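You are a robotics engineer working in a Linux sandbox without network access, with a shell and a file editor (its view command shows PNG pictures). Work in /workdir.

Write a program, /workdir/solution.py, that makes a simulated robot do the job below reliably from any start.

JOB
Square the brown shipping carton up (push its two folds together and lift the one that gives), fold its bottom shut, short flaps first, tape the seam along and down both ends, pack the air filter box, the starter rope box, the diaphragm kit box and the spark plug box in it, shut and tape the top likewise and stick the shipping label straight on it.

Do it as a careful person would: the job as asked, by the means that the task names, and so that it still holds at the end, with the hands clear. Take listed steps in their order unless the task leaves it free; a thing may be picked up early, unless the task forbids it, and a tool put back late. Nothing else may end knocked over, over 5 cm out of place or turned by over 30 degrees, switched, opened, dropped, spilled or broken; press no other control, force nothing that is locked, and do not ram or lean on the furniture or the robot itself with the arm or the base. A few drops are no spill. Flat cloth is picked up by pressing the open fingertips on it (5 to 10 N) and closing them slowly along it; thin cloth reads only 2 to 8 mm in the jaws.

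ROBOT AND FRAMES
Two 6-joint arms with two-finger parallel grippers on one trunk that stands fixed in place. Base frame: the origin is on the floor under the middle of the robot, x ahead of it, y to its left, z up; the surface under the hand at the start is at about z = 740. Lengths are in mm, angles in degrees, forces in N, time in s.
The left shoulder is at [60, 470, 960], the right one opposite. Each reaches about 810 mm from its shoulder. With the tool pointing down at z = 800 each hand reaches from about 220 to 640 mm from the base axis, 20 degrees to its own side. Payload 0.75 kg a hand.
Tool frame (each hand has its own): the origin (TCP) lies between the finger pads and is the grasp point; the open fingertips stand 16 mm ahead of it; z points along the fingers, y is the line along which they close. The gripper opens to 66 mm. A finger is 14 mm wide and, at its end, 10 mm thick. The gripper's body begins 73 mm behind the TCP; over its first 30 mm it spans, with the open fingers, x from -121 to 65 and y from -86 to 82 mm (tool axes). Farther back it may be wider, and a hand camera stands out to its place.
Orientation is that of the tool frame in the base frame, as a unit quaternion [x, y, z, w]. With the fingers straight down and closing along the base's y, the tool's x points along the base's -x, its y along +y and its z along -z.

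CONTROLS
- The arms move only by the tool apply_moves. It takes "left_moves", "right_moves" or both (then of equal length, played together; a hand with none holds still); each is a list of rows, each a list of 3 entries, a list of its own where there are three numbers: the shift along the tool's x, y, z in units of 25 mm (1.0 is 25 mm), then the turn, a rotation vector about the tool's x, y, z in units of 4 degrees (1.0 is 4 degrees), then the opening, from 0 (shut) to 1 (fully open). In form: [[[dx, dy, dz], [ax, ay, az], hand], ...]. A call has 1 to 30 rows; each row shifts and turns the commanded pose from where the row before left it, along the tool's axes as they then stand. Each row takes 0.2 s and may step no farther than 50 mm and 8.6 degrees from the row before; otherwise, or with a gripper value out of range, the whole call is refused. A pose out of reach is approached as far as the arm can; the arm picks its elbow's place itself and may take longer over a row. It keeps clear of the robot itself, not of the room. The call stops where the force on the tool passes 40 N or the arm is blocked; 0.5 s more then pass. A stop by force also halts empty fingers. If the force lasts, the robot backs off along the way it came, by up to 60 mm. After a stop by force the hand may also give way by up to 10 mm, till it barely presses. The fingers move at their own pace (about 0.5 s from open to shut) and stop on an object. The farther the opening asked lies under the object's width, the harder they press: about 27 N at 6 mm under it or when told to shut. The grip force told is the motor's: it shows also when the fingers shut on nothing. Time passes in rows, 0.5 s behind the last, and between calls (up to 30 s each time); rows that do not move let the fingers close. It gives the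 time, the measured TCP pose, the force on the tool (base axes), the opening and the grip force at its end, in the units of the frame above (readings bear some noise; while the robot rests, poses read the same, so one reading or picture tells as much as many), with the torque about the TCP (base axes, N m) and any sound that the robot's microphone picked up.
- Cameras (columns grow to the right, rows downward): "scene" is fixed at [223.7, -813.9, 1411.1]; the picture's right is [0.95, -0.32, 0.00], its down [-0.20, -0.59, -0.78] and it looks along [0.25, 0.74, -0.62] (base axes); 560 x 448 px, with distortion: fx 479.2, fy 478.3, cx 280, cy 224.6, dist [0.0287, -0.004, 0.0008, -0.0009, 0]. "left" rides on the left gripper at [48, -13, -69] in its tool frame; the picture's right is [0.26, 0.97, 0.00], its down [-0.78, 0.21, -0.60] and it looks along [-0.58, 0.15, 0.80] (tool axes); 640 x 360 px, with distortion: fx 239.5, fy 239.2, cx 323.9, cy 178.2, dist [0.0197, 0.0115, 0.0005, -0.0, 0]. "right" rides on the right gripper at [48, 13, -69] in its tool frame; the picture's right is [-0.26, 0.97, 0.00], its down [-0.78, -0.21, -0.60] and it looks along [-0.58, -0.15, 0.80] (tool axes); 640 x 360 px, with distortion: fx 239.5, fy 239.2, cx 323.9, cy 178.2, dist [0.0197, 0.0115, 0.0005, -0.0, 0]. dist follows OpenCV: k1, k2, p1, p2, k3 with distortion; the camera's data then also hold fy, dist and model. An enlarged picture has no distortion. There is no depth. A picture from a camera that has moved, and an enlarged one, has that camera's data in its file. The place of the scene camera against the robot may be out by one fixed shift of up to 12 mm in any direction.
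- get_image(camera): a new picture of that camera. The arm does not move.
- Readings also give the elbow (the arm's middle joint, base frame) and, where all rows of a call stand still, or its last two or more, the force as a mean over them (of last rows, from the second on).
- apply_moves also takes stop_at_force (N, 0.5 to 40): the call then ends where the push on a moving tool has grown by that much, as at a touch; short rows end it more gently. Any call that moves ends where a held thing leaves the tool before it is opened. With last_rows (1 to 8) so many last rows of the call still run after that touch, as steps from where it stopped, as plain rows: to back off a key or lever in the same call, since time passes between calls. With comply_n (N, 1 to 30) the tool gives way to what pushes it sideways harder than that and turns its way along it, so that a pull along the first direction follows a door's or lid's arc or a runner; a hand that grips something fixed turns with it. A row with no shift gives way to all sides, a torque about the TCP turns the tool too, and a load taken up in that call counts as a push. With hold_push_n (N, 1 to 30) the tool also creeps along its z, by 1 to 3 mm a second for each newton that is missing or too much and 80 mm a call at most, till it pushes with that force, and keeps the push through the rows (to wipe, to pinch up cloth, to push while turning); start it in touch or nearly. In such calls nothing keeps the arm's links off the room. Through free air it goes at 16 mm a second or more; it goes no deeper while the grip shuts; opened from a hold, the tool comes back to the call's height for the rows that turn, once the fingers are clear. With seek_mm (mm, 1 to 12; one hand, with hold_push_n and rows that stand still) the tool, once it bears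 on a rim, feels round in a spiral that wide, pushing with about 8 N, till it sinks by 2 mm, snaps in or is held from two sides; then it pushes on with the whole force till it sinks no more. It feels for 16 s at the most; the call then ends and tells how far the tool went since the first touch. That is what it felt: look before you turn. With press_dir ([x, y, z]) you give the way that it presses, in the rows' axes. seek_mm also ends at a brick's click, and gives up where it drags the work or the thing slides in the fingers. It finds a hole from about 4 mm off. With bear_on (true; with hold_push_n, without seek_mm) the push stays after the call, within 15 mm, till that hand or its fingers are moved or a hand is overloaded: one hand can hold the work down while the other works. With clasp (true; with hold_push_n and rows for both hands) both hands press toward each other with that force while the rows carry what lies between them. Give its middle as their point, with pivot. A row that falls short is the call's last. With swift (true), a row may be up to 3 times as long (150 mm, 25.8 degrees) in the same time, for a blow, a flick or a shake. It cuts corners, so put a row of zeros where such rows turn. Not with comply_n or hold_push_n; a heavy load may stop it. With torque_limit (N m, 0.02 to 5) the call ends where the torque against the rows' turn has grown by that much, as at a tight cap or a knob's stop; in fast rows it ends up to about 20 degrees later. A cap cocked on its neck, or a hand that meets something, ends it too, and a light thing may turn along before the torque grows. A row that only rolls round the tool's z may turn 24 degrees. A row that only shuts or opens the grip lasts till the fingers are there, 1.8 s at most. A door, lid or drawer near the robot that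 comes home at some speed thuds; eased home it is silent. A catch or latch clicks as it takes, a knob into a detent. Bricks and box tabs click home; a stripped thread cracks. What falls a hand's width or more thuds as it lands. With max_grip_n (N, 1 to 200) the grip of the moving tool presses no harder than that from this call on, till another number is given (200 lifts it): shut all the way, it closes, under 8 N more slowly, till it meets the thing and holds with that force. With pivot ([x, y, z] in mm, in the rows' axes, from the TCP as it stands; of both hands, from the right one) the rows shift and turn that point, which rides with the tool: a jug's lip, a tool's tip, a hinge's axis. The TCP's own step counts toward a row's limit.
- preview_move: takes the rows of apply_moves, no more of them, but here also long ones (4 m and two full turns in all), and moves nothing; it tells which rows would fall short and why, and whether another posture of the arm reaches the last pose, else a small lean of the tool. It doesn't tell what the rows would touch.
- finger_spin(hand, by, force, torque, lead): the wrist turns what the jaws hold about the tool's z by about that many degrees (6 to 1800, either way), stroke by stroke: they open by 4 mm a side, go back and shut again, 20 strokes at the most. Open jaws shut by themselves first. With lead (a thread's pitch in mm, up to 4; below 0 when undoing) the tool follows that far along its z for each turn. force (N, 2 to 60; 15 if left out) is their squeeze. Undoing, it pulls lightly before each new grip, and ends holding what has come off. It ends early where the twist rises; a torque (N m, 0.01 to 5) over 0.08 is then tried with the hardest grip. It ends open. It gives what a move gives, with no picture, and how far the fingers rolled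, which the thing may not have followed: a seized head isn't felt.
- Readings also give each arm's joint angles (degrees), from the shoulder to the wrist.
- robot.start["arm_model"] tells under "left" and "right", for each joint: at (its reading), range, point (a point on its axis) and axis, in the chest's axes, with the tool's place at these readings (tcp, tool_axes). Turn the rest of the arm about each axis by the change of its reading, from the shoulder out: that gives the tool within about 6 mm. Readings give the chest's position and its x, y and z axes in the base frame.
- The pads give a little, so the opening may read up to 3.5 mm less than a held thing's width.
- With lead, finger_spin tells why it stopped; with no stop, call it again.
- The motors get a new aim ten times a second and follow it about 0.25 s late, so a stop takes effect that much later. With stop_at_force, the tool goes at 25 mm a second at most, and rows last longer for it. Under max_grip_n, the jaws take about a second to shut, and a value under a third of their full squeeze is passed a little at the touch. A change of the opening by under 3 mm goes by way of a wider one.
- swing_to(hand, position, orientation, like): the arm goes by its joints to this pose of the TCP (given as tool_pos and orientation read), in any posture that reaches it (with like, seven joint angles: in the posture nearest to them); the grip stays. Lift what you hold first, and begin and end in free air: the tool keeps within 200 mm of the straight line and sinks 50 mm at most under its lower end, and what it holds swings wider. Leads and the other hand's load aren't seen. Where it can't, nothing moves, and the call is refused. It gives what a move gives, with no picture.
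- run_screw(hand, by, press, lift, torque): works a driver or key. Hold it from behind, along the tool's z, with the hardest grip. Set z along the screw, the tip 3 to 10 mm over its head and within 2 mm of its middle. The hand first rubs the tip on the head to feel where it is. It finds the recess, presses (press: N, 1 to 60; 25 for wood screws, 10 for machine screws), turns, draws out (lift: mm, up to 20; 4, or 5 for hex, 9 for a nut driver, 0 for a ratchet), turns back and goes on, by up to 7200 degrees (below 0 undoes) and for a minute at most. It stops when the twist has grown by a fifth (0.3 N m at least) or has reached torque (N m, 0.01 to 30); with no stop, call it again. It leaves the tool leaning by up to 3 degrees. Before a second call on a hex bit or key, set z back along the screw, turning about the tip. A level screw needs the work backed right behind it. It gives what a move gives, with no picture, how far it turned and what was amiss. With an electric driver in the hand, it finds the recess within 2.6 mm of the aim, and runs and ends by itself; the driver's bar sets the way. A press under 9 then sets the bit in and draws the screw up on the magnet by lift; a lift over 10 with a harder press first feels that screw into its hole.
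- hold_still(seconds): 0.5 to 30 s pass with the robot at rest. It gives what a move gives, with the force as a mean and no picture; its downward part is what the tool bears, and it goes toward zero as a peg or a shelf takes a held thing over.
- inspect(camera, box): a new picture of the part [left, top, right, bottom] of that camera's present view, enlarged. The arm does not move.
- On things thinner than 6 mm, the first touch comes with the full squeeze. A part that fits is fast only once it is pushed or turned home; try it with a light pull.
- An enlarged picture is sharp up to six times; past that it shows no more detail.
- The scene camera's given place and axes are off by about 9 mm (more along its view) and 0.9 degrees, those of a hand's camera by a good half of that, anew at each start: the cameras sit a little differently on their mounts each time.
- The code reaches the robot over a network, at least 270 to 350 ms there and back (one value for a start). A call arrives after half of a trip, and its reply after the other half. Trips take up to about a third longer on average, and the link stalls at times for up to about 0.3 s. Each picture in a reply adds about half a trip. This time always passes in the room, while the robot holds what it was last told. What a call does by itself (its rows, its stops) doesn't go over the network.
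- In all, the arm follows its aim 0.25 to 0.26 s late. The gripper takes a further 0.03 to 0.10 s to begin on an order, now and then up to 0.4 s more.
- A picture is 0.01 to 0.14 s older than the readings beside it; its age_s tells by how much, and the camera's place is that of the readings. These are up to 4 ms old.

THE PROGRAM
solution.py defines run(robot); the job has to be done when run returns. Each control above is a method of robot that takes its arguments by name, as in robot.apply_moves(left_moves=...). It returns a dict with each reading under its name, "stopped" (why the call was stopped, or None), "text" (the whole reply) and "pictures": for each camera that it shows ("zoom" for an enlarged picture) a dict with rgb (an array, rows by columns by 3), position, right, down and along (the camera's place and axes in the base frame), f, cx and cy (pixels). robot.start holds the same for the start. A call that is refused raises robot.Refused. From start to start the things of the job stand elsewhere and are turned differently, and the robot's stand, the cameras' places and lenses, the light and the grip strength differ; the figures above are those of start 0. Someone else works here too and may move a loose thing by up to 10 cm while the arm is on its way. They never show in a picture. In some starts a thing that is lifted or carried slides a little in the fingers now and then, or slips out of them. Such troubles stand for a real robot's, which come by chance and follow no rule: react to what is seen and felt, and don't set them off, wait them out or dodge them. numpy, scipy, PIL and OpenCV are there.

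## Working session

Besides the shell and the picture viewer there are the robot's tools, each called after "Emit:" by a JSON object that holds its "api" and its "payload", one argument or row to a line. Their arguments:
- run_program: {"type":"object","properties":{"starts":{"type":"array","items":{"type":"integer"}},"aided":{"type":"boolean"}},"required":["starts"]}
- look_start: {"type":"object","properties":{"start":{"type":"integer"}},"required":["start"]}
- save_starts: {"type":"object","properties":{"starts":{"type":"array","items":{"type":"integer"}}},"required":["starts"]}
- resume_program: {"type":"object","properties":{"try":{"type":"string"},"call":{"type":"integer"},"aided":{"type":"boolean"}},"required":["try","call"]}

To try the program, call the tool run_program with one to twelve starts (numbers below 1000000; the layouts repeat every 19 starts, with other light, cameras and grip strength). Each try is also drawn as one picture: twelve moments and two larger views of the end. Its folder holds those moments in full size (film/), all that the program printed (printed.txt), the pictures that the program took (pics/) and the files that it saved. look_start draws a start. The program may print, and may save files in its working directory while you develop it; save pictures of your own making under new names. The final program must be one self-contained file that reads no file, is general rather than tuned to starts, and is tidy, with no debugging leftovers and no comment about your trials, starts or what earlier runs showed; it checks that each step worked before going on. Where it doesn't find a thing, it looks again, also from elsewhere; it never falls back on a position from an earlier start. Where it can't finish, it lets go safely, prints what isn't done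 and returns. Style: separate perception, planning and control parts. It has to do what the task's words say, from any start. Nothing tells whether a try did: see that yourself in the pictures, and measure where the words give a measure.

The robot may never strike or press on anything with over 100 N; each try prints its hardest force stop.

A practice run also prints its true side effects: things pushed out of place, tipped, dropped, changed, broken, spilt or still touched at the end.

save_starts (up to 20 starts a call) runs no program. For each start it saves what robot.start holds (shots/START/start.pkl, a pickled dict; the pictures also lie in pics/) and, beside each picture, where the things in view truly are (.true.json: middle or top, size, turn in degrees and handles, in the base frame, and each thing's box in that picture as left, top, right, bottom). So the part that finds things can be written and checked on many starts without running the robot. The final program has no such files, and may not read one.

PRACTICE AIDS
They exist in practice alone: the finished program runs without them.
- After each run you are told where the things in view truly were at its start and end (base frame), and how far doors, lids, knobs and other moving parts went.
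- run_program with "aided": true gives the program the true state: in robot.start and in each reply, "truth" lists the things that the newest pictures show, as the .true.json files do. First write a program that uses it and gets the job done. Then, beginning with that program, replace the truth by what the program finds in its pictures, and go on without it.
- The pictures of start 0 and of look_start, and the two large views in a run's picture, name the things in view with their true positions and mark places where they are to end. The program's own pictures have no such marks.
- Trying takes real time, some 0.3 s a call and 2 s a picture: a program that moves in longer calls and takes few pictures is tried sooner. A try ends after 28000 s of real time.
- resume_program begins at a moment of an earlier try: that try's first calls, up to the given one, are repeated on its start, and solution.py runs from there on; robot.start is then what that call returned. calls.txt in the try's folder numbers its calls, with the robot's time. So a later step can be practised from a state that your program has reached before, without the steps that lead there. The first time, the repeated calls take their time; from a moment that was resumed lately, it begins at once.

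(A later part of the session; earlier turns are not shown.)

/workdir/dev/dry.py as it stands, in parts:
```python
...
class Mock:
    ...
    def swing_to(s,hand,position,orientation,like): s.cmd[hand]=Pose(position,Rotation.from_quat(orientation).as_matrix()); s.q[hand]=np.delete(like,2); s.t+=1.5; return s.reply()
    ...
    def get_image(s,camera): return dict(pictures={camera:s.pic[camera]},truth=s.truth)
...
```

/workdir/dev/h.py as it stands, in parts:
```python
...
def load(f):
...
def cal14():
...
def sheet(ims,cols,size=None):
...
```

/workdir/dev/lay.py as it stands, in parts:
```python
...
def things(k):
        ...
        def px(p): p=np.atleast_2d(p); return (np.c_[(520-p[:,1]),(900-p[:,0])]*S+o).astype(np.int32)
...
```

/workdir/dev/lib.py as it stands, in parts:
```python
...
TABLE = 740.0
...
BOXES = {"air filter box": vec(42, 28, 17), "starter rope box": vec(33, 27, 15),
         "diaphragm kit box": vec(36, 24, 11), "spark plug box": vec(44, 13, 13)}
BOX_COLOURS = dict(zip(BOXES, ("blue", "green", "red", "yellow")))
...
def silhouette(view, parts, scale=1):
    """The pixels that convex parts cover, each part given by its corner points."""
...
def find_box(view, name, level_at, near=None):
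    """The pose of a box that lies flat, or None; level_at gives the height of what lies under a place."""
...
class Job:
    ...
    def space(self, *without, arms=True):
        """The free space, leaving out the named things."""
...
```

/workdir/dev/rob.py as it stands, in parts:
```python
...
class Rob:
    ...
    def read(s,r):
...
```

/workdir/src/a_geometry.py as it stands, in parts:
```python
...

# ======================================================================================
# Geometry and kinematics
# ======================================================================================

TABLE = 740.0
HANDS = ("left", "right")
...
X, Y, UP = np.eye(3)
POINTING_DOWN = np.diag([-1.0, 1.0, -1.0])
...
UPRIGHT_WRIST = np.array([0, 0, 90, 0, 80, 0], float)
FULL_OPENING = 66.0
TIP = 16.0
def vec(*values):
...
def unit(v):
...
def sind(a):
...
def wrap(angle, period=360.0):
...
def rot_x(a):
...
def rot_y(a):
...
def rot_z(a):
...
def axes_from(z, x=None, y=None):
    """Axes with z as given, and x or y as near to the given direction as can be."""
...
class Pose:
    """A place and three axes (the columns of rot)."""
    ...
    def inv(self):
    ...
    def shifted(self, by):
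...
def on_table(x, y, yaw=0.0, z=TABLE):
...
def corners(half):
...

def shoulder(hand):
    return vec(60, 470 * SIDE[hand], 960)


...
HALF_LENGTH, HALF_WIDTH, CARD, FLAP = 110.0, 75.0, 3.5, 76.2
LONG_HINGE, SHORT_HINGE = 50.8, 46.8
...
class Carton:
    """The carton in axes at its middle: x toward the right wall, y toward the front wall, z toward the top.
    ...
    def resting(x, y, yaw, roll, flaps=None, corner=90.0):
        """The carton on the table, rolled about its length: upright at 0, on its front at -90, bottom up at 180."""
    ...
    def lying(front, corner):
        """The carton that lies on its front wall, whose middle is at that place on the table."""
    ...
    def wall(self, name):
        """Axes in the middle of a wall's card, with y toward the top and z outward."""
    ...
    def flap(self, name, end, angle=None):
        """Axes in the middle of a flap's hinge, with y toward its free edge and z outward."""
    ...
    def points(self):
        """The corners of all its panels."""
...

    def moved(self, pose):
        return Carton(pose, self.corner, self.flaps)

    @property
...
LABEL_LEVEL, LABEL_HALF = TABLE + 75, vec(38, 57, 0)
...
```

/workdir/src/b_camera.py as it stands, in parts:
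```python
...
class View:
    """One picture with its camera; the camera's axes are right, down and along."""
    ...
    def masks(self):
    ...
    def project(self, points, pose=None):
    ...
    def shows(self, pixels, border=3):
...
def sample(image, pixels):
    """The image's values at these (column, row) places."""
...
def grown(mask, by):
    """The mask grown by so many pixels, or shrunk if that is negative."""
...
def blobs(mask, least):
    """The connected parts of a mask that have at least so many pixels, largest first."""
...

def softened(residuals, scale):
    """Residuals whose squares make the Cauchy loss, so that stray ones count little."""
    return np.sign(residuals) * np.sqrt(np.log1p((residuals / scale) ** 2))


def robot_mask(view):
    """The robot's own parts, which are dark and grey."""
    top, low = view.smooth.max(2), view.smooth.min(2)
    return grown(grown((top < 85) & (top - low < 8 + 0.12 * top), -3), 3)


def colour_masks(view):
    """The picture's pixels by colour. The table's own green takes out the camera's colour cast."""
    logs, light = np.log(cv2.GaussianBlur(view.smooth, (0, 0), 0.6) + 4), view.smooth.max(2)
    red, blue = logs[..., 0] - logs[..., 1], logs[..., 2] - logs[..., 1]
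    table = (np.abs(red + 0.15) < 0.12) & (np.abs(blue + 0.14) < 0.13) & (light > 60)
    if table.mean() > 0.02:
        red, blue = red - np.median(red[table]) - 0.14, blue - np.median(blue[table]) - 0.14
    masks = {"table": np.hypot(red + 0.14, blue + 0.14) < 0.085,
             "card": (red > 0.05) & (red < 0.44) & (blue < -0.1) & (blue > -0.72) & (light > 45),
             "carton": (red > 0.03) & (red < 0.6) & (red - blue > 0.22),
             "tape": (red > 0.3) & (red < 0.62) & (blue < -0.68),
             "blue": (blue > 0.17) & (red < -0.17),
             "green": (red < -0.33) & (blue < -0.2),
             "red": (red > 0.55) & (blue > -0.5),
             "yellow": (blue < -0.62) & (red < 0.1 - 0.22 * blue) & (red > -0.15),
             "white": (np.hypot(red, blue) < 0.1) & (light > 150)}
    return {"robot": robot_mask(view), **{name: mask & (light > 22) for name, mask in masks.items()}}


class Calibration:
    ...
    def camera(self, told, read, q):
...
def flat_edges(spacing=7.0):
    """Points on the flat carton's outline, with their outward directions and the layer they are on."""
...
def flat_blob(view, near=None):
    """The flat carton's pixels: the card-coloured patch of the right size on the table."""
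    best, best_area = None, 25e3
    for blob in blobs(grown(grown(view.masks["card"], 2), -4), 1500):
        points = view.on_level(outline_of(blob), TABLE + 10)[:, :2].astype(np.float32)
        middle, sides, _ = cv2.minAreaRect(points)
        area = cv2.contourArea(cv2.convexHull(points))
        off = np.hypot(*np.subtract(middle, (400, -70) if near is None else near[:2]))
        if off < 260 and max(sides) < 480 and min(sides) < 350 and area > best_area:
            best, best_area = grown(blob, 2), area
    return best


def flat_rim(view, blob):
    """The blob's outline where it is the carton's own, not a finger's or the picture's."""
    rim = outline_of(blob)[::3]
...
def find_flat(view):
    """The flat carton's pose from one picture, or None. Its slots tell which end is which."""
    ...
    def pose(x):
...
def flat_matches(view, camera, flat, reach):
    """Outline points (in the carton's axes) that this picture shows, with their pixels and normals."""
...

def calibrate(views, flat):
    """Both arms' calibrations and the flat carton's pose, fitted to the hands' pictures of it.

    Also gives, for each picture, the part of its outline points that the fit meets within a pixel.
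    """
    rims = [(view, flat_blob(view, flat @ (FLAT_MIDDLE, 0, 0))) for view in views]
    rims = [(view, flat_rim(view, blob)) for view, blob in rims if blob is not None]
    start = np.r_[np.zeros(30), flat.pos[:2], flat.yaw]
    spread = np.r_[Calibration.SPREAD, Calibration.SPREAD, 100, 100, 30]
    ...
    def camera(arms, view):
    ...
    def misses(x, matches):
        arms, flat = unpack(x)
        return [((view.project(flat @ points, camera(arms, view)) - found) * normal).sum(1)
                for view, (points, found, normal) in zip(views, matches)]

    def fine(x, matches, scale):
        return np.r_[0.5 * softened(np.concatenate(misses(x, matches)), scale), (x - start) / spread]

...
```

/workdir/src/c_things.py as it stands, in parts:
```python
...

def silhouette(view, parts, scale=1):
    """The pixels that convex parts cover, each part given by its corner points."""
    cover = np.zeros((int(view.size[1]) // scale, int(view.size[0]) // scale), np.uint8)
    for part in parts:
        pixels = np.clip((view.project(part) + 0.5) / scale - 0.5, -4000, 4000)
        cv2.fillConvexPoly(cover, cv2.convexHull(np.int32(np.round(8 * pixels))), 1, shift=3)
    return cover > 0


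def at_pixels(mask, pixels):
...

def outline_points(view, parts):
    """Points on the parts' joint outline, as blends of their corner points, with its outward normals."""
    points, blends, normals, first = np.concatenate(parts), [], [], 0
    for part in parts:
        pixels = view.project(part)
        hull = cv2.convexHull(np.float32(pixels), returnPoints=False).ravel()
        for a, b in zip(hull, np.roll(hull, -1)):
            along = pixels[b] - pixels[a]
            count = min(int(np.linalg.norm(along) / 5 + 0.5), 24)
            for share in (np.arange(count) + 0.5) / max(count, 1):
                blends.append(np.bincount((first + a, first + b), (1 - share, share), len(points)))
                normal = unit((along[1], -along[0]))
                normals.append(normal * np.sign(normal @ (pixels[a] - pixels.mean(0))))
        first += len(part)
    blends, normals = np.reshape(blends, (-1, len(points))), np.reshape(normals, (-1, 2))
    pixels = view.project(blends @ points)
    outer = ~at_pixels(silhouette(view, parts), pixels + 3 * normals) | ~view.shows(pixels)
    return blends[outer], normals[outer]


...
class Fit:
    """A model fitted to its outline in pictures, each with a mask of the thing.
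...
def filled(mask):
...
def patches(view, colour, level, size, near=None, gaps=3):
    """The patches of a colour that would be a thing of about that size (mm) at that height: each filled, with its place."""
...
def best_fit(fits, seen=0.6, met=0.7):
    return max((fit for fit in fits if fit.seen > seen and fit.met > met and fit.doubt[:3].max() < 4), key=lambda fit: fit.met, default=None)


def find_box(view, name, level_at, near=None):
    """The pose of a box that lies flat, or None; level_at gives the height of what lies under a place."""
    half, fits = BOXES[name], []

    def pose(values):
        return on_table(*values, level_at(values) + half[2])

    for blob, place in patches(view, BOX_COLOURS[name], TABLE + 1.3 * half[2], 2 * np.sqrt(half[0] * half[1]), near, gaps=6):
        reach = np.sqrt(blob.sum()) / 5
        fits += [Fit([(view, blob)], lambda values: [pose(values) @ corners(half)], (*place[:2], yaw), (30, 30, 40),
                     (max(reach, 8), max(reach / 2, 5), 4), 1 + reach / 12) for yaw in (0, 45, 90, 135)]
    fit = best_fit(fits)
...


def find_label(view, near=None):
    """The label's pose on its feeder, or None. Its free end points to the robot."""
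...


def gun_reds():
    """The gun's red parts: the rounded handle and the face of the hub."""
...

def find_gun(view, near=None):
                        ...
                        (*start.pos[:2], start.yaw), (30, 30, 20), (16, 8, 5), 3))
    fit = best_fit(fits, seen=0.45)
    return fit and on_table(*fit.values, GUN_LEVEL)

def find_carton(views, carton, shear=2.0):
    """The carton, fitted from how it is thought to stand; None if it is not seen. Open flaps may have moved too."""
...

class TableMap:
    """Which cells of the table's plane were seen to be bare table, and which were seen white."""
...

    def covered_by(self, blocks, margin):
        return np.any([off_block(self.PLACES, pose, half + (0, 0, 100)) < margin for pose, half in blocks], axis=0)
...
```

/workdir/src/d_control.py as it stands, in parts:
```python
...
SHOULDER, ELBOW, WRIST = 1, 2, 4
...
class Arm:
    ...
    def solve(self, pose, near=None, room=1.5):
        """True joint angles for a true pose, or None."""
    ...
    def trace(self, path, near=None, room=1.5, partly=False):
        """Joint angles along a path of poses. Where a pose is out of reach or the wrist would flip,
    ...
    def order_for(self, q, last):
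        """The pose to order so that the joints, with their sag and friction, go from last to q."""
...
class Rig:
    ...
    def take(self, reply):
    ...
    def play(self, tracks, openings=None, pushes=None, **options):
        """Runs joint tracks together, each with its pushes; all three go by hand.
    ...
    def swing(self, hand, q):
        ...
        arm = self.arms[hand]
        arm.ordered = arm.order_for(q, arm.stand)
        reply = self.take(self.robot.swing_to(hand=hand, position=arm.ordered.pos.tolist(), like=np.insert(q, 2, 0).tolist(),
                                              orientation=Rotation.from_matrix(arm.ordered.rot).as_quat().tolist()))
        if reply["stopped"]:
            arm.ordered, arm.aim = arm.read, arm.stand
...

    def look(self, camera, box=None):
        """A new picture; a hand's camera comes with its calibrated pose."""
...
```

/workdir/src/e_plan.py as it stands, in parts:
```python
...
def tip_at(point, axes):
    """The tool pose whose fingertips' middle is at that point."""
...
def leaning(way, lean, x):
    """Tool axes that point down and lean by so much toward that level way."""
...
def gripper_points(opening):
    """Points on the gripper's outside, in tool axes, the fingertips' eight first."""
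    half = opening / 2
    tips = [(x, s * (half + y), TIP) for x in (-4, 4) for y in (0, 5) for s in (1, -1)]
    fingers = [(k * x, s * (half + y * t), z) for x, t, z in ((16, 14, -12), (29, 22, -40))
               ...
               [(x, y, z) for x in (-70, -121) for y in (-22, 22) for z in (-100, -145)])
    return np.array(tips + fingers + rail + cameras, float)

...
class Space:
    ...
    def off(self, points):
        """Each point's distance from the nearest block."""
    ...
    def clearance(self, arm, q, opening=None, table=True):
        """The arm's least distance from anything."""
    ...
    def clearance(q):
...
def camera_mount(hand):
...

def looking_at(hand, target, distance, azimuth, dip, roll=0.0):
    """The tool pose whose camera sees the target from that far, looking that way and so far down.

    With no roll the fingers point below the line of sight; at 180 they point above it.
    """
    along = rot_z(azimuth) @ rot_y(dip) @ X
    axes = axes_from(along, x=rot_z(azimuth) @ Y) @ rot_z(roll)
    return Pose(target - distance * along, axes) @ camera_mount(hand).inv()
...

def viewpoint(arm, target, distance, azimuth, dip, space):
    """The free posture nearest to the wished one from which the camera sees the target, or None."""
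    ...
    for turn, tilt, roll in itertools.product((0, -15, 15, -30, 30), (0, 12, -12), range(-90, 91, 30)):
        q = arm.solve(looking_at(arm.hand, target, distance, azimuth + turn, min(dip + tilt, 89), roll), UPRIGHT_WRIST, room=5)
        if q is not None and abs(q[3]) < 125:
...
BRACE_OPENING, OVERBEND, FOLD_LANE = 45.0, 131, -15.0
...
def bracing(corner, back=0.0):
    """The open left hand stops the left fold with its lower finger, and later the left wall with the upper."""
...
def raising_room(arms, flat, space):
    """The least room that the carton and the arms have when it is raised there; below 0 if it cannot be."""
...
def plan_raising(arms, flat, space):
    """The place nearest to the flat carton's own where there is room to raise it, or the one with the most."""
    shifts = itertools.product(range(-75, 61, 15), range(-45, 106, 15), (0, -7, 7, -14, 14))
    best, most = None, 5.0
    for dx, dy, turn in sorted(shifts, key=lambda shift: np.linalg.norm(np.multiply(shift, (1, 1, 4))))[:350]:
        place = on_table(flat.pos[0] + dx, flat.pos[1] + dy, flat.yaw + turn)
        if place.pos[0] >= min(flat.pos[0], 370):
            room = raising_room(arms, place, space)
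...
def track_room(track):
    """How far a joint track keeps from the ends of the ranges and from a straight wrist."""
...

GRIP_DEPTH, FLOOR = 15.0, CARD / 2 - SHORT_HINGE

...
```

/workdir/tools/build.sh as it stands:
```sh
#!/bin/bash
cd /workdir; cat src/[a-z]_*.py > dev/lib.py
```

View /workdir/v/a.png

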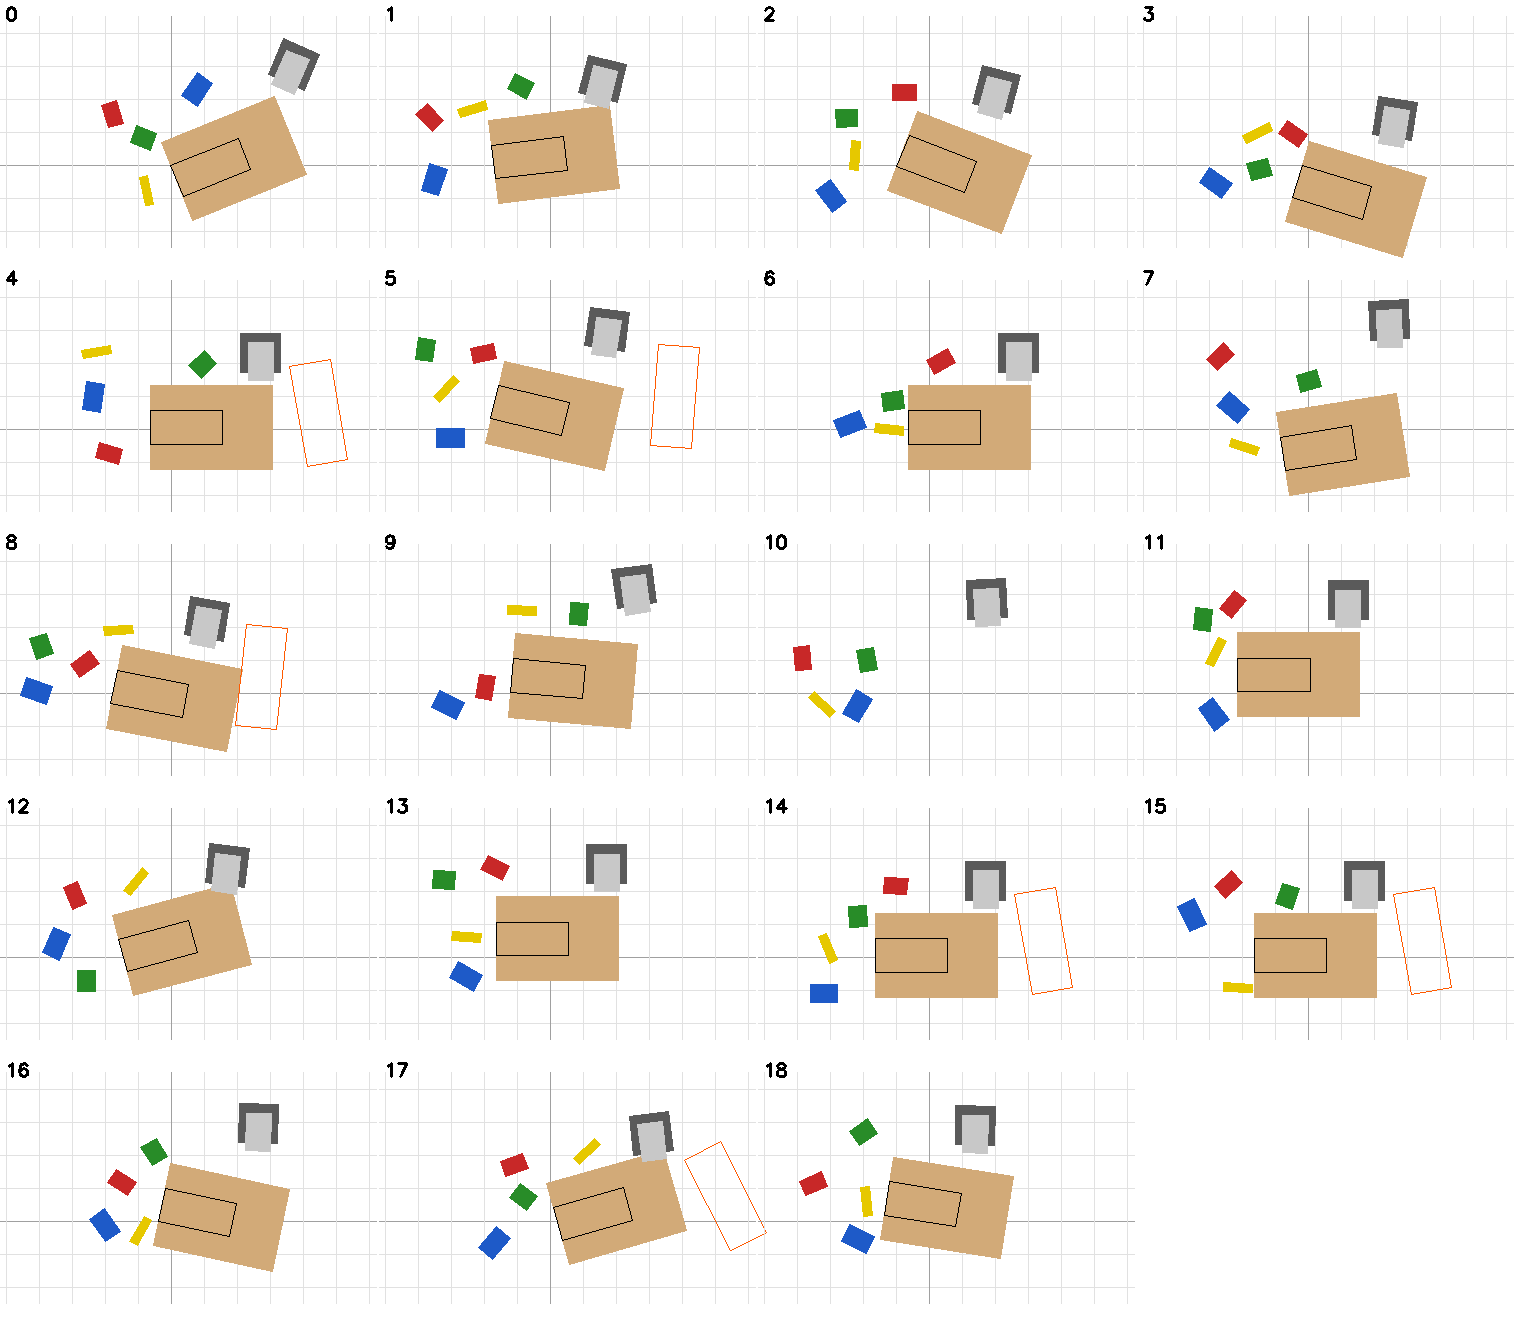

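```bash
cd /workdir/dev; cat > t_b.py <<'E'
from h import *
from lay import things
V=cal14(); T=things(14); ims=[]
for k in sorted(V):
    v=V[k]; o=[]
    im=v.rgb[...,::-1].copy()
    for n in BOXES:
        P=on_table(*T[n]['centre'][:2],T[n]['yaw'],TABLE+BOXES[n][2]); px=v.project(P@corners(BOXES[n]))
        if not v.shows(px).all() or (P.pos-v.pose.pos)@v.pose.rot[:,2]<50: continue
        sil=silhouette(v,[P@corners(BOXES[n])]); m=v.masks[BOX_COLOURS[n]]
        o.append(f"{n[:3]} a{sil.sum()} m{(m&sil).sum()/sil.sum():.2f} w{(v.masks['white']&sil).sum()/sil.sum():.2f} r{(v.masks['robot']&sil).sum()/sil.sum():.2f} {'ok' if find_box(v,n,lambda p:TABLE) else '--'}")
        c=px.mean(0).astype(int); r=40; pad=cv2.copyMakeBorder(im,r,r,r,r,0); pm=cv2.copyMakeBorder(np.uint8(m)*255,r,r,r,r,0)
        a=pad[c[1]:c[1]+2*r,c[0]:c[0]+2*r]; b=cv2.cvtColor(pm[c[1]:c[1]+2*r,c[0]:c[0]+2*r],cv2.COLOR_GRAY2BGR)
        ims.append(np.vstack([a,b]))
    print(k,' | '.join(o))
sheet([cv2.resize(i,None,fx=1.5,fy=1.5) for i in ims[:39]],13)
E
python3 t_b.py
```

```text
c0 dia a1538 m0.09 w0.01 r0.78 --
c1 sta a1096 m0.69 w0.05 r0.00 -- | dia a960 m0.06 w0.00 r0.78 -- | spa a879 m0.56 w0.00 r0.00 ok
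c10 sta a5022 m0.52 w0.22 r0.00 ok | dia a2697 m0.33 w0.13 r0.15 --
c11 dia a8045 m0.20 w0.06 r0.37 --
c12 
c13 
c2 air a886 m0.01 w0.00 r0.49 -- | sta a1215 m0.69 w0.08 r0.00 -- | spa a755 m0.48 w0.00 r0.00 --
c3 dia a1899 m0.48 w0.18 r0.00 ok
c4 air a749 m0.56 w0.11 r0.00 -- | sta a1118 m0.67 w0.06 r0.00 -- | spa a685 m0.50 w0.00 r0.00 --
c5 air a673 m0.56 w0.11 r0.00 -- | sta a872 m0.64 w0.00 r0.00 -- | dia a1156 m0.47 w0.17 r0.00 ok | spa a566 m0.49 w0.00 r0.00 --
c6 sta a976 m0.68 w0.02 r0.00 -- | dia a888 m0.47 w0.08 r0.00 -- | spa a782 m0.51 w0.00 r0.00 --
c7 sta a1577 m0.60 w0.12 r0.00 -- | dia a1021 m0.37 w0.02 r0.00 --
c8 
c9 
find air a1465 m0.60 w0.17 r0.00 ok | sta a1133 m0.61 w0.11 r0.00 -- | dia a1023 m0.40 w0.15 r0.00 ok | spa a898 m0.41 w0.00 r0.00 --
s0 
s1 
```

View /workdir/v/a.png

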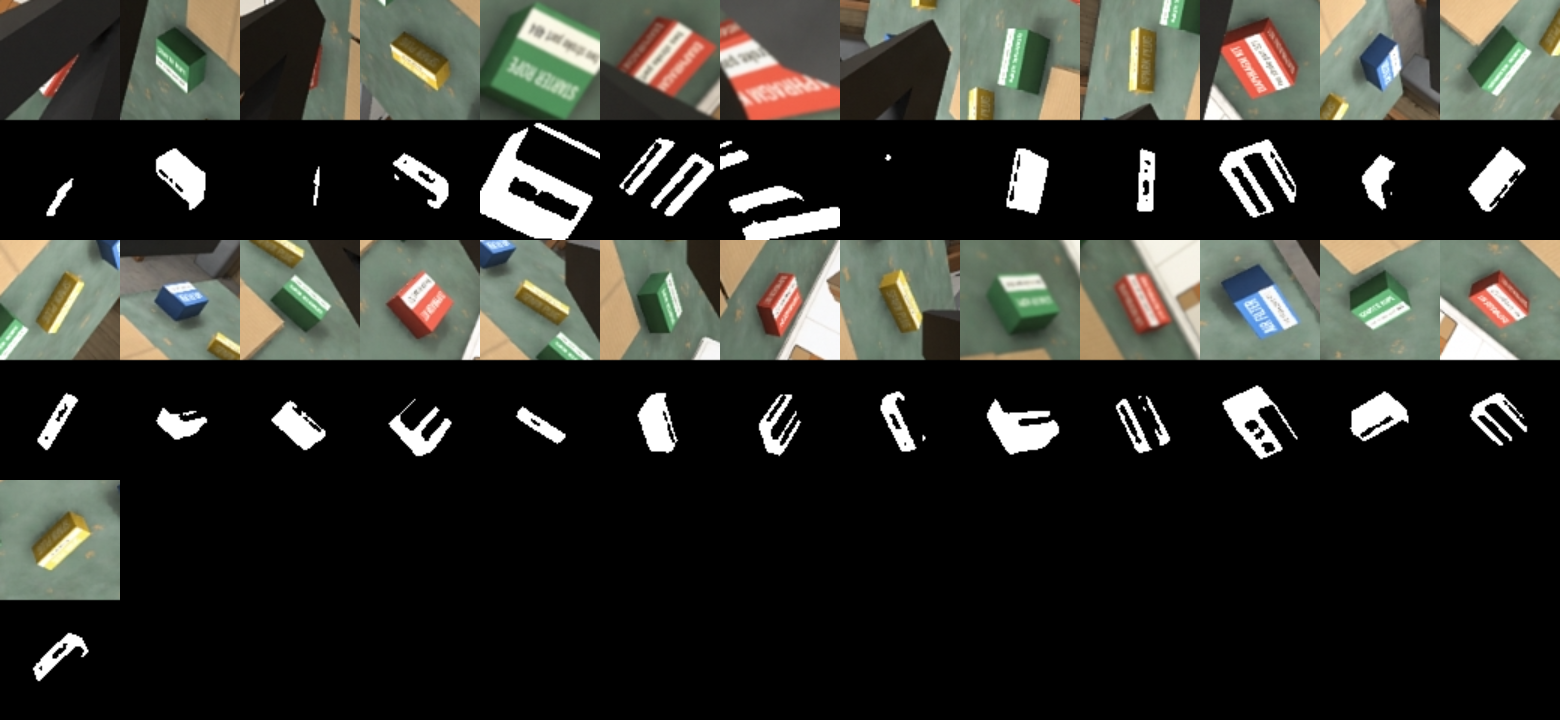

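```bash
cd /workdir; python3 - <<'E'
import re
p='src/c_things.py'; s=open(p).read()
old=s[s.index("def find_box("):s.index("def find_label(")]
new='''def with_pale_print(view, blob):
    """A box's patch with the white band and the glare that belong to it."""
    pale = view.masks["pale"] & grown(blob, int(np.sqrt(blob.sum()) / 2.5))
    return filled(blobs(grown(grown(blob | pale, 1), -1), 1)[0])


def find_box(view, name, level_at, near=None):
    """The pose of a box that lies flat, or None; level_at gives the height of what lies under a place."""
    half, fits = BOXES[name], []

    def pose(values):
        return on_table(*values, level_at(values) + half[2])

    for patch, place in patches(view, BOX_COLOURS[name], TABLE + 1.3 * half[2], 2 * np.sqrt(half[0] * half[1]), near, gaps=6):
        for blob in (with_pale_print(view, patch), patch):
            reach = np.sqrt(blob.sum()) / 5
            fits += [Fit([(view, blob)], lambda values: [pose(values) @ corners(half)], (*place[:2], yaw), (30, 30, 40),
                         (max(reach, 8), max(reach / 2, 5), 4), 1 + reach / 12) for yaw in (0, 45, 90, 135)]
            if best_fit(fits, met=0.85):
                break
    fit = best_fit(fits, met=0.6)
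    return fit and pose(fit.values)


'''
s=s.replace(old,new)
s=s.replace("fit.doubt[:3].max() < 4)","fit.doubt[:3].max() < 6)")
open(p,'w').write(s)
p='src/b_camera.py'; s=open(p).read()
s=s.replace('''    return {"robot": robot_mask(view),''','''    masks["pale"] = (light > 1.2 * np.median(light[table] if table.any() else light)) & ~masks["card"] & ~masks["table"]
    return {"robot": robot_mask(view),''')
open(p,'w').write(s)
E
sh tools/build.sh; cd dev; sed -i 's/^for f in (.037_start14.*/for f in ():/' t_p.py; python3 t_p.py
```

```text
020/above  -            -            -            -            -            -8,-3,0
037/top    -            19,229,-5    1,-5,-2      -7,180,-22   -            -
053/lab0   -            -            0,-8,-6      -            -4,-6,-0     -
053/lab1   -            -            -1,-6,-2     -            -4,-5,-1     -
c0         -            -            -            -            -2,-5,-0     -
c1         -            -1,-5,0      -            1,-2,1       -            -
c10        -            0,-4,0       -            -            -            -
c11        -            1,-9,-2      -            -            -            -6,0,2
c12        -            -            -            -            -            -107,-2,32
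c13        -            -            1,-4,1       -            -            -
c2         -            0,-5,-1      2,-5,-2      1,-2,-1      -            -
c3         -1,-0,2      0,-4,-0      1,-5,-2      1,-1,0       -            -
c4         1,1,0        1,-6,-2      1,-5,-3      -            -            -
c5         2,0,-0       1,-6,-0      2,-5,-5      -            -            -
c6         -            -            3,-4,-8      2,-2,1       -            -
c7         -            -1,-5,1      2,-4,2       -            -            -
c8         -            -            1,-4,-1      -            -            -5,-3,3
c9         -            -            -            -            -            -5,-0,1
find       1,-1,-0      -0,-5,-1     1,-5,-4      1,-2,0       -            -5,-1,-1
s0         -            -            -            -            -0,-5,-0     -3,-3,0
s1         -            -            -            -            -2,-5,-0     -2,-0,1
13.091649770736694
```

```bash
cd /workdir/dev; cat > t.py <<'E'
from h import *
V=cal14(); t=time.time()
vs=[load(f'../runs/008_start14/c{k}.view') for k in range(14)]
for k,v in sorted(V.items()):
    f=find_flat(v); print(k,f and (f.pos[:2],round(f.yaw,1)),end='; ')
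f=find_flat(V['find']); t=time.time(); A,F,sh=calibrate(vs,f); print('\n',F.pos,F.yaw,np.round(np.array(sh)*100),time.time()-t, A['left'].values,A['right'].values)
# low points of the left gripper while bracing
P=np.concatenate([bracing(c,b)@gripper_points(45) for c,b in [(0,15),(95,15)]+[(c,0) for c in range(0,132,8)]])
for z in (35,50,65): Q=P[P[:,2]<z]; print(z,Q.min(0),Q.max(0))
P=np.concatenate([Carton.lying(Pose(),c).points() for c in range(0,132,8)]); Q=P[P[:,2]<50]; print(Q.min(0),Q.max(0))
ims=[]
for f in ('051_start14/v1','053_start14/v1','058_start14/done'):
    v=load(f'../runs/{f}.view'); im=v.rgb[...,::-1].copy(); m=np.zeros_like(im)
    for n,c in (('table',(0,90,0)),('carton',(60,120,160)),('tape',(0,200,255)),('white',(255,255,255)),('robot',(90,0,0))): m[v.masks[n]]=c
    ims+=[im,m]
sheet(ims,2,(512,288))
E
python3 t.py
```

```text
c0 (array([402.7,  51.2]), -89.9); c1 (array([402.5,  47.4]), -89.6); c10 (array([404.9,  51.4]), -90.5); c11 (array([406.6,  53.4]), -91.5); c12 (array([405.9,  51.9]), -91.0); c13 (array([403.4,  50.2]), -90.1); c2 (array([404.5,  47.4]), -91.1); c3 (array([403.5,  50. ]), -90.3); c4 (array([405.2,  47.6]), -90.7); c5 (array([405.8,  46.8]), -91.3); c6 (array([403.5,  47. ]), -90.2); c7 (array([400.5,  50.9]), -89.4); c8 (array([401.8,  52.5]), -89.6); c9 (array([406.5,  52.8]), -91.8); find (array([403.6,  49. ]), -90.4); s0 (array([405.3,  49.2]), -90.6); s1 (array([405.5,  49. ]), -90.7); 
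 [403.8  52.5 740. ] -90.50032537199479 [40. 50. 46. 69. 52. 54. 57. 35. 64. 53. 60. 67. 70. 69.] 5.955067873001099 [ 0.9  0.1  0.  -1.7 -1.  -1.3 -3.3 -0.   1.4  0.1  0.   0.  -0.7  0.  -0.3] [-0.9 -0.   0.5  0.8  1.3 -3.7 -7.2 -2.8  7.6  0.5  0.1 -0.2  0.7 -0.  -0.5]
35 [-307.7  -44.    -4.6] [-65.6  14.   34.7]
50 [-307.7  -83.    -4.6] [-65.6  14.   49.7]
65 [-307.7  -83.    -4.6] [-65.6 106.   64.8]
[-114. -127.   -0.] [260.  127.   48.3]
```

View /workdir/v/a.png

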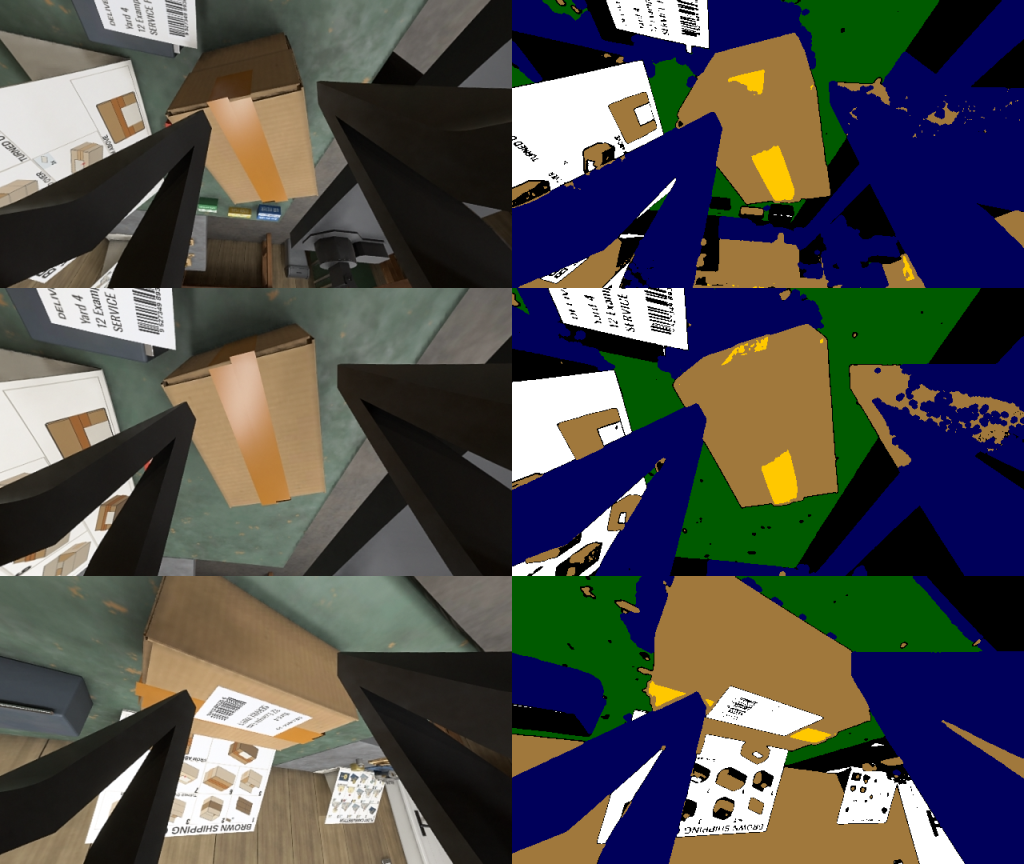

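```bash
cd /workdir; cp -r src dev/src_bak_2; python3 - <<'E'
def sub(p,a,b,n=1):
    s=open(p).read(); assert s.count(a)>=1,(p,a); open(p,'w').write(s.replace(a,b) if n==0 else s.replace(a,b,n))
def cut(p,a,b,new=''):
    s=open(p).read(); i=s.index(a); j=s.index(b,i) if b else len(s); open(p,'w').write(s[:i]+new+s[j:]); return s[i:j]
A,B,C,D,P='src/a_geometry.py','src/b_camera.py','src/c_things.py','src/d_control.py','src/e_plan.py'
# geometry
sub(A,'''    def moved(self, pose):
        return Carton(pose, self.corner, self.flaps)
''','''    def parts(self):
        return self.points().reshape(-1, 8, 3)

    def moved(self, pose):
        return Carton(pose, self.corner, self.flaps)

    @property
    def front(self):
        """Where the middle of the front wall is on the table, when the carton lies on it."""
        return on_table(*self.wall("front").pos[:2], self.pose.yaw)
''')
sub(A,'''def shoulder(hand):''','''def footprint(pose, half):
    """Points round the sides of a block, at its middle's height."""
    return pose @ (np.array([(x, y, 0) for x in np.linspace(-1, 1, 5) for y in np.linspace(-1, 1, 3) if max(abs(x), abs(y)) == 1]) * half)


def finger_points(opening, side):
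    """Points on one finger, in tool axes, from its tip back."""
    return np.array([(k * x, side * (opening / 2 + y * thick), z)
                     for x, thick, z in ((4, 5, TIP), (16, 14, -12), (29, 22, -40)) for k in (1, -1) for y in (0, 1)], float)


def shoulder(hand):''')
cut(P,'''    half = opening / 2
    tips''','''    rail =''','''    fingers = np.stack([finger_points(opening, side) for side in (1, -1)], 1).reshape(-1, 3)
''')
sub(P,"return np.array(tips + fingers + rail + cameras, float)","return np.concatenate([fingers, rail, cameras])")
# camera
sil=cut(C,"def silhouette(","def outline_points(")
sub(B,"def softened(",sil+"def softened(")
cut(B,"def robot_mask(","def colour_masks(",'''def robot_mask(view):
    """The robot's own parts, which are dark and grey."""
    top, low = view.smooth.max(2), view.smooth.min(2)
    return grown(grown((top < 85) & (top - low < 8 + 0.12 * top), -3), 3)


def finger_mask(view):
    """The dark pixels where the fingers of the camera's own hand are; they take on the colour of things near them."""
    fingers = [finger_points(view.opening, side) for side in (1, -1)]
    parts = [view.tool @ np.concatenate([finger, finger[-4:] * (1.2, 1, 1.5)]) for finger in fingers]
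    return grown(silhouette(view, parts), 12) & (view.smooth.max(2) < 75)


''')
sub(B,'''    return {"robot": robot_mask(view), **{name: mask & (light > 22) for name, mask in masks.items()}}''',
'''    fingers = finger_mask(view)
    return {"robot": robot_mask(view) | fingers, **{name: mask & (light > 22) & ~fingers for name, mask in masks.items()}}''')
sub(B,'''             "tape": (red > 0.3) & (red < 0.62) & (blue < -0.68),
''','')
sub(B,'''def calibrate(views, flat):''','''def flat_misses(view, camera, flat, matches):
    points, found, normal = matches
    return ((view.project(flat @ points, camera) - found) * normal).sum(1)


def refine_flat(views, flat):
    """The flat carton's pose fitted to its edges in calibrated pictures; None if they do not show it near there."""
    x = start = vec(*flat.pos[:2], flat.yaw)

    def misses(x):
        return np.concatenate([flat_misses(view, view.pose, on_table(*x), found) for view, found in zip(views, matches)])

    for reach in (12, 5, 3):
        matches = [flat_matches(view, view.pose, on_table(*x), reach) for view in views]
        x = least_squares(lambda x: np.r_[softened(misses(x), reach / 3), (x - start) / (8, 8, 2)], x).x
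    return on_table(*x) if (np.abs(misses(x)) < 2.5).sum() > 0.2 * len(flat_edges()[0]) * len(views) else None


def calibrate(views, flat):''')
cut(B,'''        return [((view.project(flat @ points, camera(arms, view))''','''
    def fine(''','''        return [flat_misses(view, camera(arms, view), flat, found) for view, found in zip(views, matches)]
''')
# things
cut(C,"def find_box(","def gun_reds(",'''def find_box(view, name, near=None, tumbled=False):
    """A box on the table, as its pose and half sizes, or None. One that has tumbled may lie on any face."""
    def pose(values, half):
        return on_table(*values, TABLE + half[2])

    flat, found = BOXES[name], []
    for patch, place in patches(view, BOX_COLOURS[name], TABLE + 1.3 * flat[2], 2 * np.sqrt(flat[0] * flat[1]), near, gaps=6):
        for handicap, half in zip((0, 0.08, 0.08), (flat, flat[[0, 2, 1]], flat[[1, 2, 0]]) if tumbled else (flat,)):
            for blob in (with_pale_print(view, patch), patch):
                reach = np.sqrt(blob.sum()) / 5
                fit = best_fit([Fit([(view, blob)], lambda values: [pose(values, half) @ corners(half)], (*place[:2], yaw), (30, 30, 40),
                                    (max(reach, 8), max(reach / 2, 5), 4), 1 + reach / 12) for yaw in (0, 45, 90, 135)], seen=0.5, met=0.6)
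                if fit:
                    found.append((fit.met - handicap, (pose(fit.values, half), half)))
                    if fit.met > 0.85:
                        break
    return max(found, key=lambda pair: pair[0])[1] if found else None


def box_in_carton(view, name, carton):
    """Whether the view shows the box's colour inside the open carton."""
    inside = carton.standing @ (corners(vec(HALF_LENGTH, HALF_WIDTH, 0))[::2] + SHORT_HINGE * UP)
    return (view.masks[BOX_COLOURS[name]] & silhouette(view, [inside])).sum() > 150


def find_label(view, near=None, level=LABEL_LEVEL):
    """The pose of the label that lies flat at that height, or None. Its y points away from the robot."""
    fits = []
    for blob, place in patches(view, "white", level, 93, near):
        fits += [Fit([(view, blob)], lambda values: [on_table(*values, level) @ corners(LABEL_HALF)[::2]],
                     (*place[:2], yaw), (30, 30, 40), (16, 6, 4), 2.5) for yaw in (-135, -90, -45, 0)]
    fit = best_fit(fits)
    return fit and on_table(*fit.values[:2], wrap(fit.values[2] + 90, 180) - 90, level)


''')
sub(C,"fit = best_fit(fits, seen=0.45)","fit = best_fit(fits, seen=0.55)")
cut(C,"def find_carton(","class TableMap",'''def fit_carton(sights, carton, place, shear):
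    """The fit of the carton's place, corner and open flaps, with the carton that it gives."""
    loose = [flap for flap, angle in carton.flaps.items() if angle < 80 and carton.flap(*flap).rot[2, 1] > 0.3]

    def model(values):
        return Carton.resting(*values[:3], carton.roll, {**carton.flaps, **dict(zip(loose, values[4:]))}, values[3])

    fit = Fit(sights, lambda values: model(values).parts(), (*place, carton.corner, *(carton.flaps[flap] for flap in loose)),
              (30, 30, 12, shear, *(1 + min(abs(carton.flaps[flap]), 8) for flap in loose)), (18, 8, 4), 2)
    fit.carton = model(fit.values)
    return fit


def likely_places(sights, carton):
    """The places round the carton's supposed one where its shape covers the most card and the least else."""
    worths = [np.where(mask, 1.0, np.where(view.masks["robot"], 0.0, -2.0))[2::4, 2::4] for view, mask in sights]
    thought = vec(*carton.pose.pos[:2], carton.pose.yaw)
    shape = on_table(*thought).inv() @ carton.parts()

    def overlap(place):
        return sum(worth[silhouette(view, on_table(*place) @ shape, 4)].sum() for (view, _), worth in zip(sights, worths))

    steps = itertools.product(range(-120, 121, 24), range(-120, 121, 24), range(-36, 37, 12))
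    return sorted((thought + step for step in steps), key=overlap)[-4:]


def find_carton(views, guesses, shear=2.0):
    """The carton, fitted from the ways in which it may stand; None if it is not seen."""
    sights = [(view, grown(grown(view.masks["carton"], 1), -1)) for view in views]
    fit = best_fit([fit_carton(sights, carton, (*carton.pose.pos[:2], carton.pose.yaw), shear) for carton in guesses], seen=0.35, met=0.6)
    fit = fit or best_fit([fit_carton(sights, carton, place, shear) for carton in guesses
                           for place in likely_places(sights, carton)], seen=0.35, met=0.5)
    return fit and fit.carton


def gone_from(view, parts):
    """Whether the view shows bare table where those parts should be."""
    cover = grown(silhouette(view, parts), -10) & ~view.masks["robot"]
    return (cover & view.masks["table"]).sum() > 0.04 * cover.sum() + 100


def tape_share(views, points, normal, across):
    """At what share of the points a view shows another hue than on the card 45 mm to their side; None if none shows them."""
    shown, differs = np.zeros((2, len(points)), bool)
    for view in views:
        for side in (1, -1):
            pair = view.project(np.stack([points + 8 * side * across, points + 48 * side * across]))
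            sight = view.pose.pos - points
            clear = (view.shows(pair) & ~at_pixels(view.masks["robot"], pair)).all(0) & (sight @ normal > 0.3 * np.linalg.norm(sight, axis=1))
            logs = np.log(sample(view.smooth, pair) + 4)
            hues = logs[..., ::2] - logs[..., 1:2]
            shown |= clear
            differs |= clear & (np.linalg.norm(hues[0] - hues[1], axis=1) > 0.09)
    return differs.sum() / shown.sum() if shown.sum() >= 3 else None


''')
sub(C,'''    def covered_by(self, blocks, margin):''','''    def all_in(self, cells, points):
        index = np.round((points - self.PLACES[0, 0])[:, :2] / self.CELL).astype(int)
        return ((index >= 0) & (index < cells.shape)).all() and cells[tuple(index.T)].all()

    def covered_by(self, blocks, margin):''')
# control
sub(D,'''        reply = self.take(self.robot.swing_to(hand=hand, position=arm.ordered.pos.tolist(), like=np.insert(q, 2, 0).tolist(),
                                              orientation=Rotation.from_matrix(arm.ordered.rot).as_quat().tolist()))
        if reply["stopped"]:''','''        try:
            reply = self.take(self.robot.swing_to(hand=hand, position=order.pos.tolist(), like=np.insert(q, 2, 0).tolist(),
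                                                  orientation=Rotation.from_matrix(order.rot).as_quat().tolist()))
        except self.robot.Refused:
            return self.play({hand: [q]})
        arm.ordered = order
        if reply["stopped"]:''')
sub(D,"        arm.ordered = arm.order_for(q, arm.stand)\n","        order = arm.order_for(q, arm.stand)\n")
cut(D,"    def look(self",None,'''    def look(self, hand):
        """A new picture of the hand's camera, with its calibrated pose."""
        view, arm = View(self.robot.get_image(camera=hand)["pictures"][hand]), self.arms[hand]
        view.hand, view.read, view.joints, view.tool, view.opening = hand, arm.read, arm.joints, arm.pose, arm.width
        view.pose = arm.calibration.camera(view.told, arm.read, arm.joints)
        return view
''')
# plan
sub(P,'''def looking_at(hand, target, distance, azimuth, dip, roll=0.0):''','''def looking_at(hand, target, distance, azimuth, dip, roll=0.0, high=0.0):''')
sub(P,'''    With no roll the fingers point below the line of sight; at 180 they point above it.
''','''    With no roll the fingers point below the line of sight; at 180 they point above it.
    The target shows so many degrees over the picture's middle, where the fingertips end.
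''')
sub(P,"axes = axes_from(along, x=rot_z(azimuth) @ Y) @ rot_z(roll)","axes = axes_from(along, x=rot_z(azimuth) @ Y) @ rot_z(roll) @ rot_x(-high)")
sub(P,"def viewpoint(arm, target, distance, azimuth, dip, space):","def viewpoint(arm, target, distance, azimuth, dip, space, high=12.0):")
sub(P,"min(dip + tilt, 89), roll), UPRIGHT_WRIST","min(dip + tilt, 89), roll, high), UPRIGHT_WRIST")
sub(P,"if place.pos[0] >= min(flat.pos[0], 370):","if place.pos[0] >= 365:")
sub(P,"itertools.product(range(-75, 61, 15), range(-45, 106, 15), (0, -7, 7, -14, 14))","itertools.product(range(-120, 151, 15), range(-120, 181, 15), (0, -7, 7, -14, 14))")
cut(P,'''    for dx, dy, turn in sorted(shifts''','''    return best


# ======================================================================================
# Planning: carrying''','''    shifts = [shift for shift in shifts if 365 <= flat.pos[0] + shift[0] <= 470 and -110 <= flat.pos[1] + shift[1] <= 150]
    for dx, dy, turn in sorted(shifts, key=lambda shift: np.linalg.norm(np.multiply(shift, (1, 1, 4))))[:350]:
        place = on_table(flat.pos[0] + dx, flat.pos[1] + dy, flat.yaw + turn)
        room = raising_room(arms, place, space)
        if room > (12 if dx == dy == turn == 0 else 20):
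            return place
        if room > most:
            best, most = place, room
''')
cut(P,"GRIP_DEPTH, FLOOR","\n\n# ======================================================================================\n# Planning: the label",'''GRIP_DEPTH, GRIP_SHIFT, FLOOR = 15.0, 10.0, CARD / 2 - SHORT_HINGE
UPRIGHT, ANY_LEAN = (0,), (0, -10, -20, -30)
PILE_END = dict(zip(BOXES, (1, -1, -1, 1)))
WORK_ZONE = Pose((405, 30, TABLE)), vec(150, 230, 100)
BRACING_LANE = Pose((-210, FOLD_LANE, 0)), vec(105, 40, 100)


def box_opening(half):
    return min(FULL_OPENING, 2 * half[1] + 26)


def box_grips(arm, box, space, leans=UPRIGHT):
    """The grips across a box (its pose and half sizes) that the arm has, in the box's axes, each with its posture over it.

    A grip leans along the box, and an upright one is shifted toward the hand's back.
    """
    pose, half = box
    for lean, turned in itertools.product(leans, (0, 180)):
        grip = tip_at(rot_z(turned) @ vec(GRIP_SHIFT * sind(90 + 3 * lean), 0, half[2] - GRIP_DEPTH), rot_z(turned) @ rot_y(lean) @ POINTING_DOWN)
        path = [(pose @ grip).shifted(height * UP) for height in (75, 35, 0)]
        start = arm.solve(path[0], UPRIGHT_WRIST, 6)
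        track = start is not None and arm.trace(path, start, room=6)
        if track and min(q[ELBOW] for q in track) > 38 and track_room(track) > 12:
            if min(space.clearance(arm, q, box_opening(half), table=False) for q in track) > 1:
                yield grip, track[0]


def plan_parking(arm, half, grip, table, free, space):
    """The nearest pose on the free cells where the arm can put the box that it holds so, and take it again upright."""
    places = table.PLACES[free & grown(free, -1)]
    places = places[np.linalg.norm(places - shoulder(arm.hand), axis=1) < 620]
    for place in sorted(places, key=lambda place: place[0] + 0.7 * place[1]):
        for yaw in (90, -90, 0, 180, 45, -45, 135, -135):
            pose = on_table(*place[:2], yaw, TABLE + half[2])
            if table.all_in(free, footprint(pose, half)) and space.off(footprint(pose, half)).min() > 26:
                postures_there = [arm.solve((pose @ grip).shifted(height * UP), UPRIGHT_WRIST, 8) for height in (0, 60)]
                if all(q is not None and q[WRIST] > 12 and space.clearance(arm, q, box_opening(half), table=False) > 5 for q in postures_there):
                    if any(box_grips(arm, (pose, half), space)):
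                        return pose
    return None


def dragging(hand, point, lean):
    """The shut hand reaches out and has its fingertips on that point."""
    way = unit((point - shoulder(hand)) * (1, 1, 0))
    return tip_at(point, leaning(way, lean, -way))


def plan_drag(arms, box, space):
    """How a fingertip can draw a far box toward the left arm: the hand, its lean and the shift; or None."""
    pose, half = box
    top, rim = pose.pos + half[2] * UP, footprint(Pose(pose.pos * (1, 1, 0) + UP * (TABLE + 4), pose.rot), half)
    least = min(space.off(rim).min() - 2, 6)

    def reaches(hand, lean, shift):
        stations = [arms[hand].solve(dragging(hand, top + shift + height * UP, lean), UPRIGHT_WRIST, 3) for height in (0, 40)]
        return all(q is not None and q[ELBOW] > 34 and space.clearance(arms[hand], q, 0) > 3 for q in stations)

    def remoteness(shift):
        return max(np.linalg.norm((top + shift - shoulder("left"))[:2]), 520) + 0.15 * np.linalg.norm(shift)

    for hand in HANDS:
        found = []
        for lean, way in itertools.product((30, 42, 52), range(70, 211, 10)):
            for length in range(0, 241, 15):
                shift = length * rot_z(way) @ X
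                if (top + shift)[1] > 330 or space.off(rim + shift).min() < least or not reaches(hand, lean, shift):
                    break
                found.append((remoteness(shift) + 0.1 * lean, lean, shift))
        if found:
            score, lean, shift = min(found, key=lambda entry: entry[0])
            if score < remoteness(np.zeros(3)) - 10:
                return hand, lean, shift
    return None


def packing_pose(half, end, level):
    """The tool's pose, in the standing carton's axes, when it lets go of a box over that end's pile."""
    return tip_at(vec(36 * end, 0, max(level + 2 * half[2] - GRIP_DEPTH + 1, LONG_HINGE - 76)), axes_from(-UP, x=end * X))
''')
E
sh tools/build.sh; cd dev; cat > t.py <<'E'
from h import *
ims=[]
V=cal14()
for v in [load(f'../runs/{f}.view') for f in ('051_start14/v1','053_start14/v1','058_start14/done')]+[V['c10']]:
    im=v.rgb[...,::-1].copy(); m=im//2
    if not hasattr(v,'opening'): v.opening=66; v.tool=v.pose@camera_mount(v.hand).inv()
    fingers = [finger_points(v.opening, side) for side in (1, -1)]
    m[silhouette(v,[v.tool @ np.concatenate([finger, finger[-4:] * (1.2, 1, 1.5)]) for finger in fingers])]+=np.uint8((0,0,90))
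    m[finger_mask(v)]+=np.uint8((120,0,0)); ims+=[m]
sheet(ims,2,(512,288))
P=looking_at('left',vec(400,0,740),300,0,50,0,12)@camera_mount('left'); print(P.inv()@vec(400,0,740))
for lean in (0,-30): print(rot_y(lean)@POINTING_DOWN)
E
python3 t.py
```

```text
[  0.  -62.4 293.4]
[[-1.  0.  0.]
 [ 0.  1.  0.]
 [ 0.  0. -1.]]
[[-0.9  0.   0.5]
 [ 0.   1.   0. ]
 [-0.5  0.  -0.9]]
```

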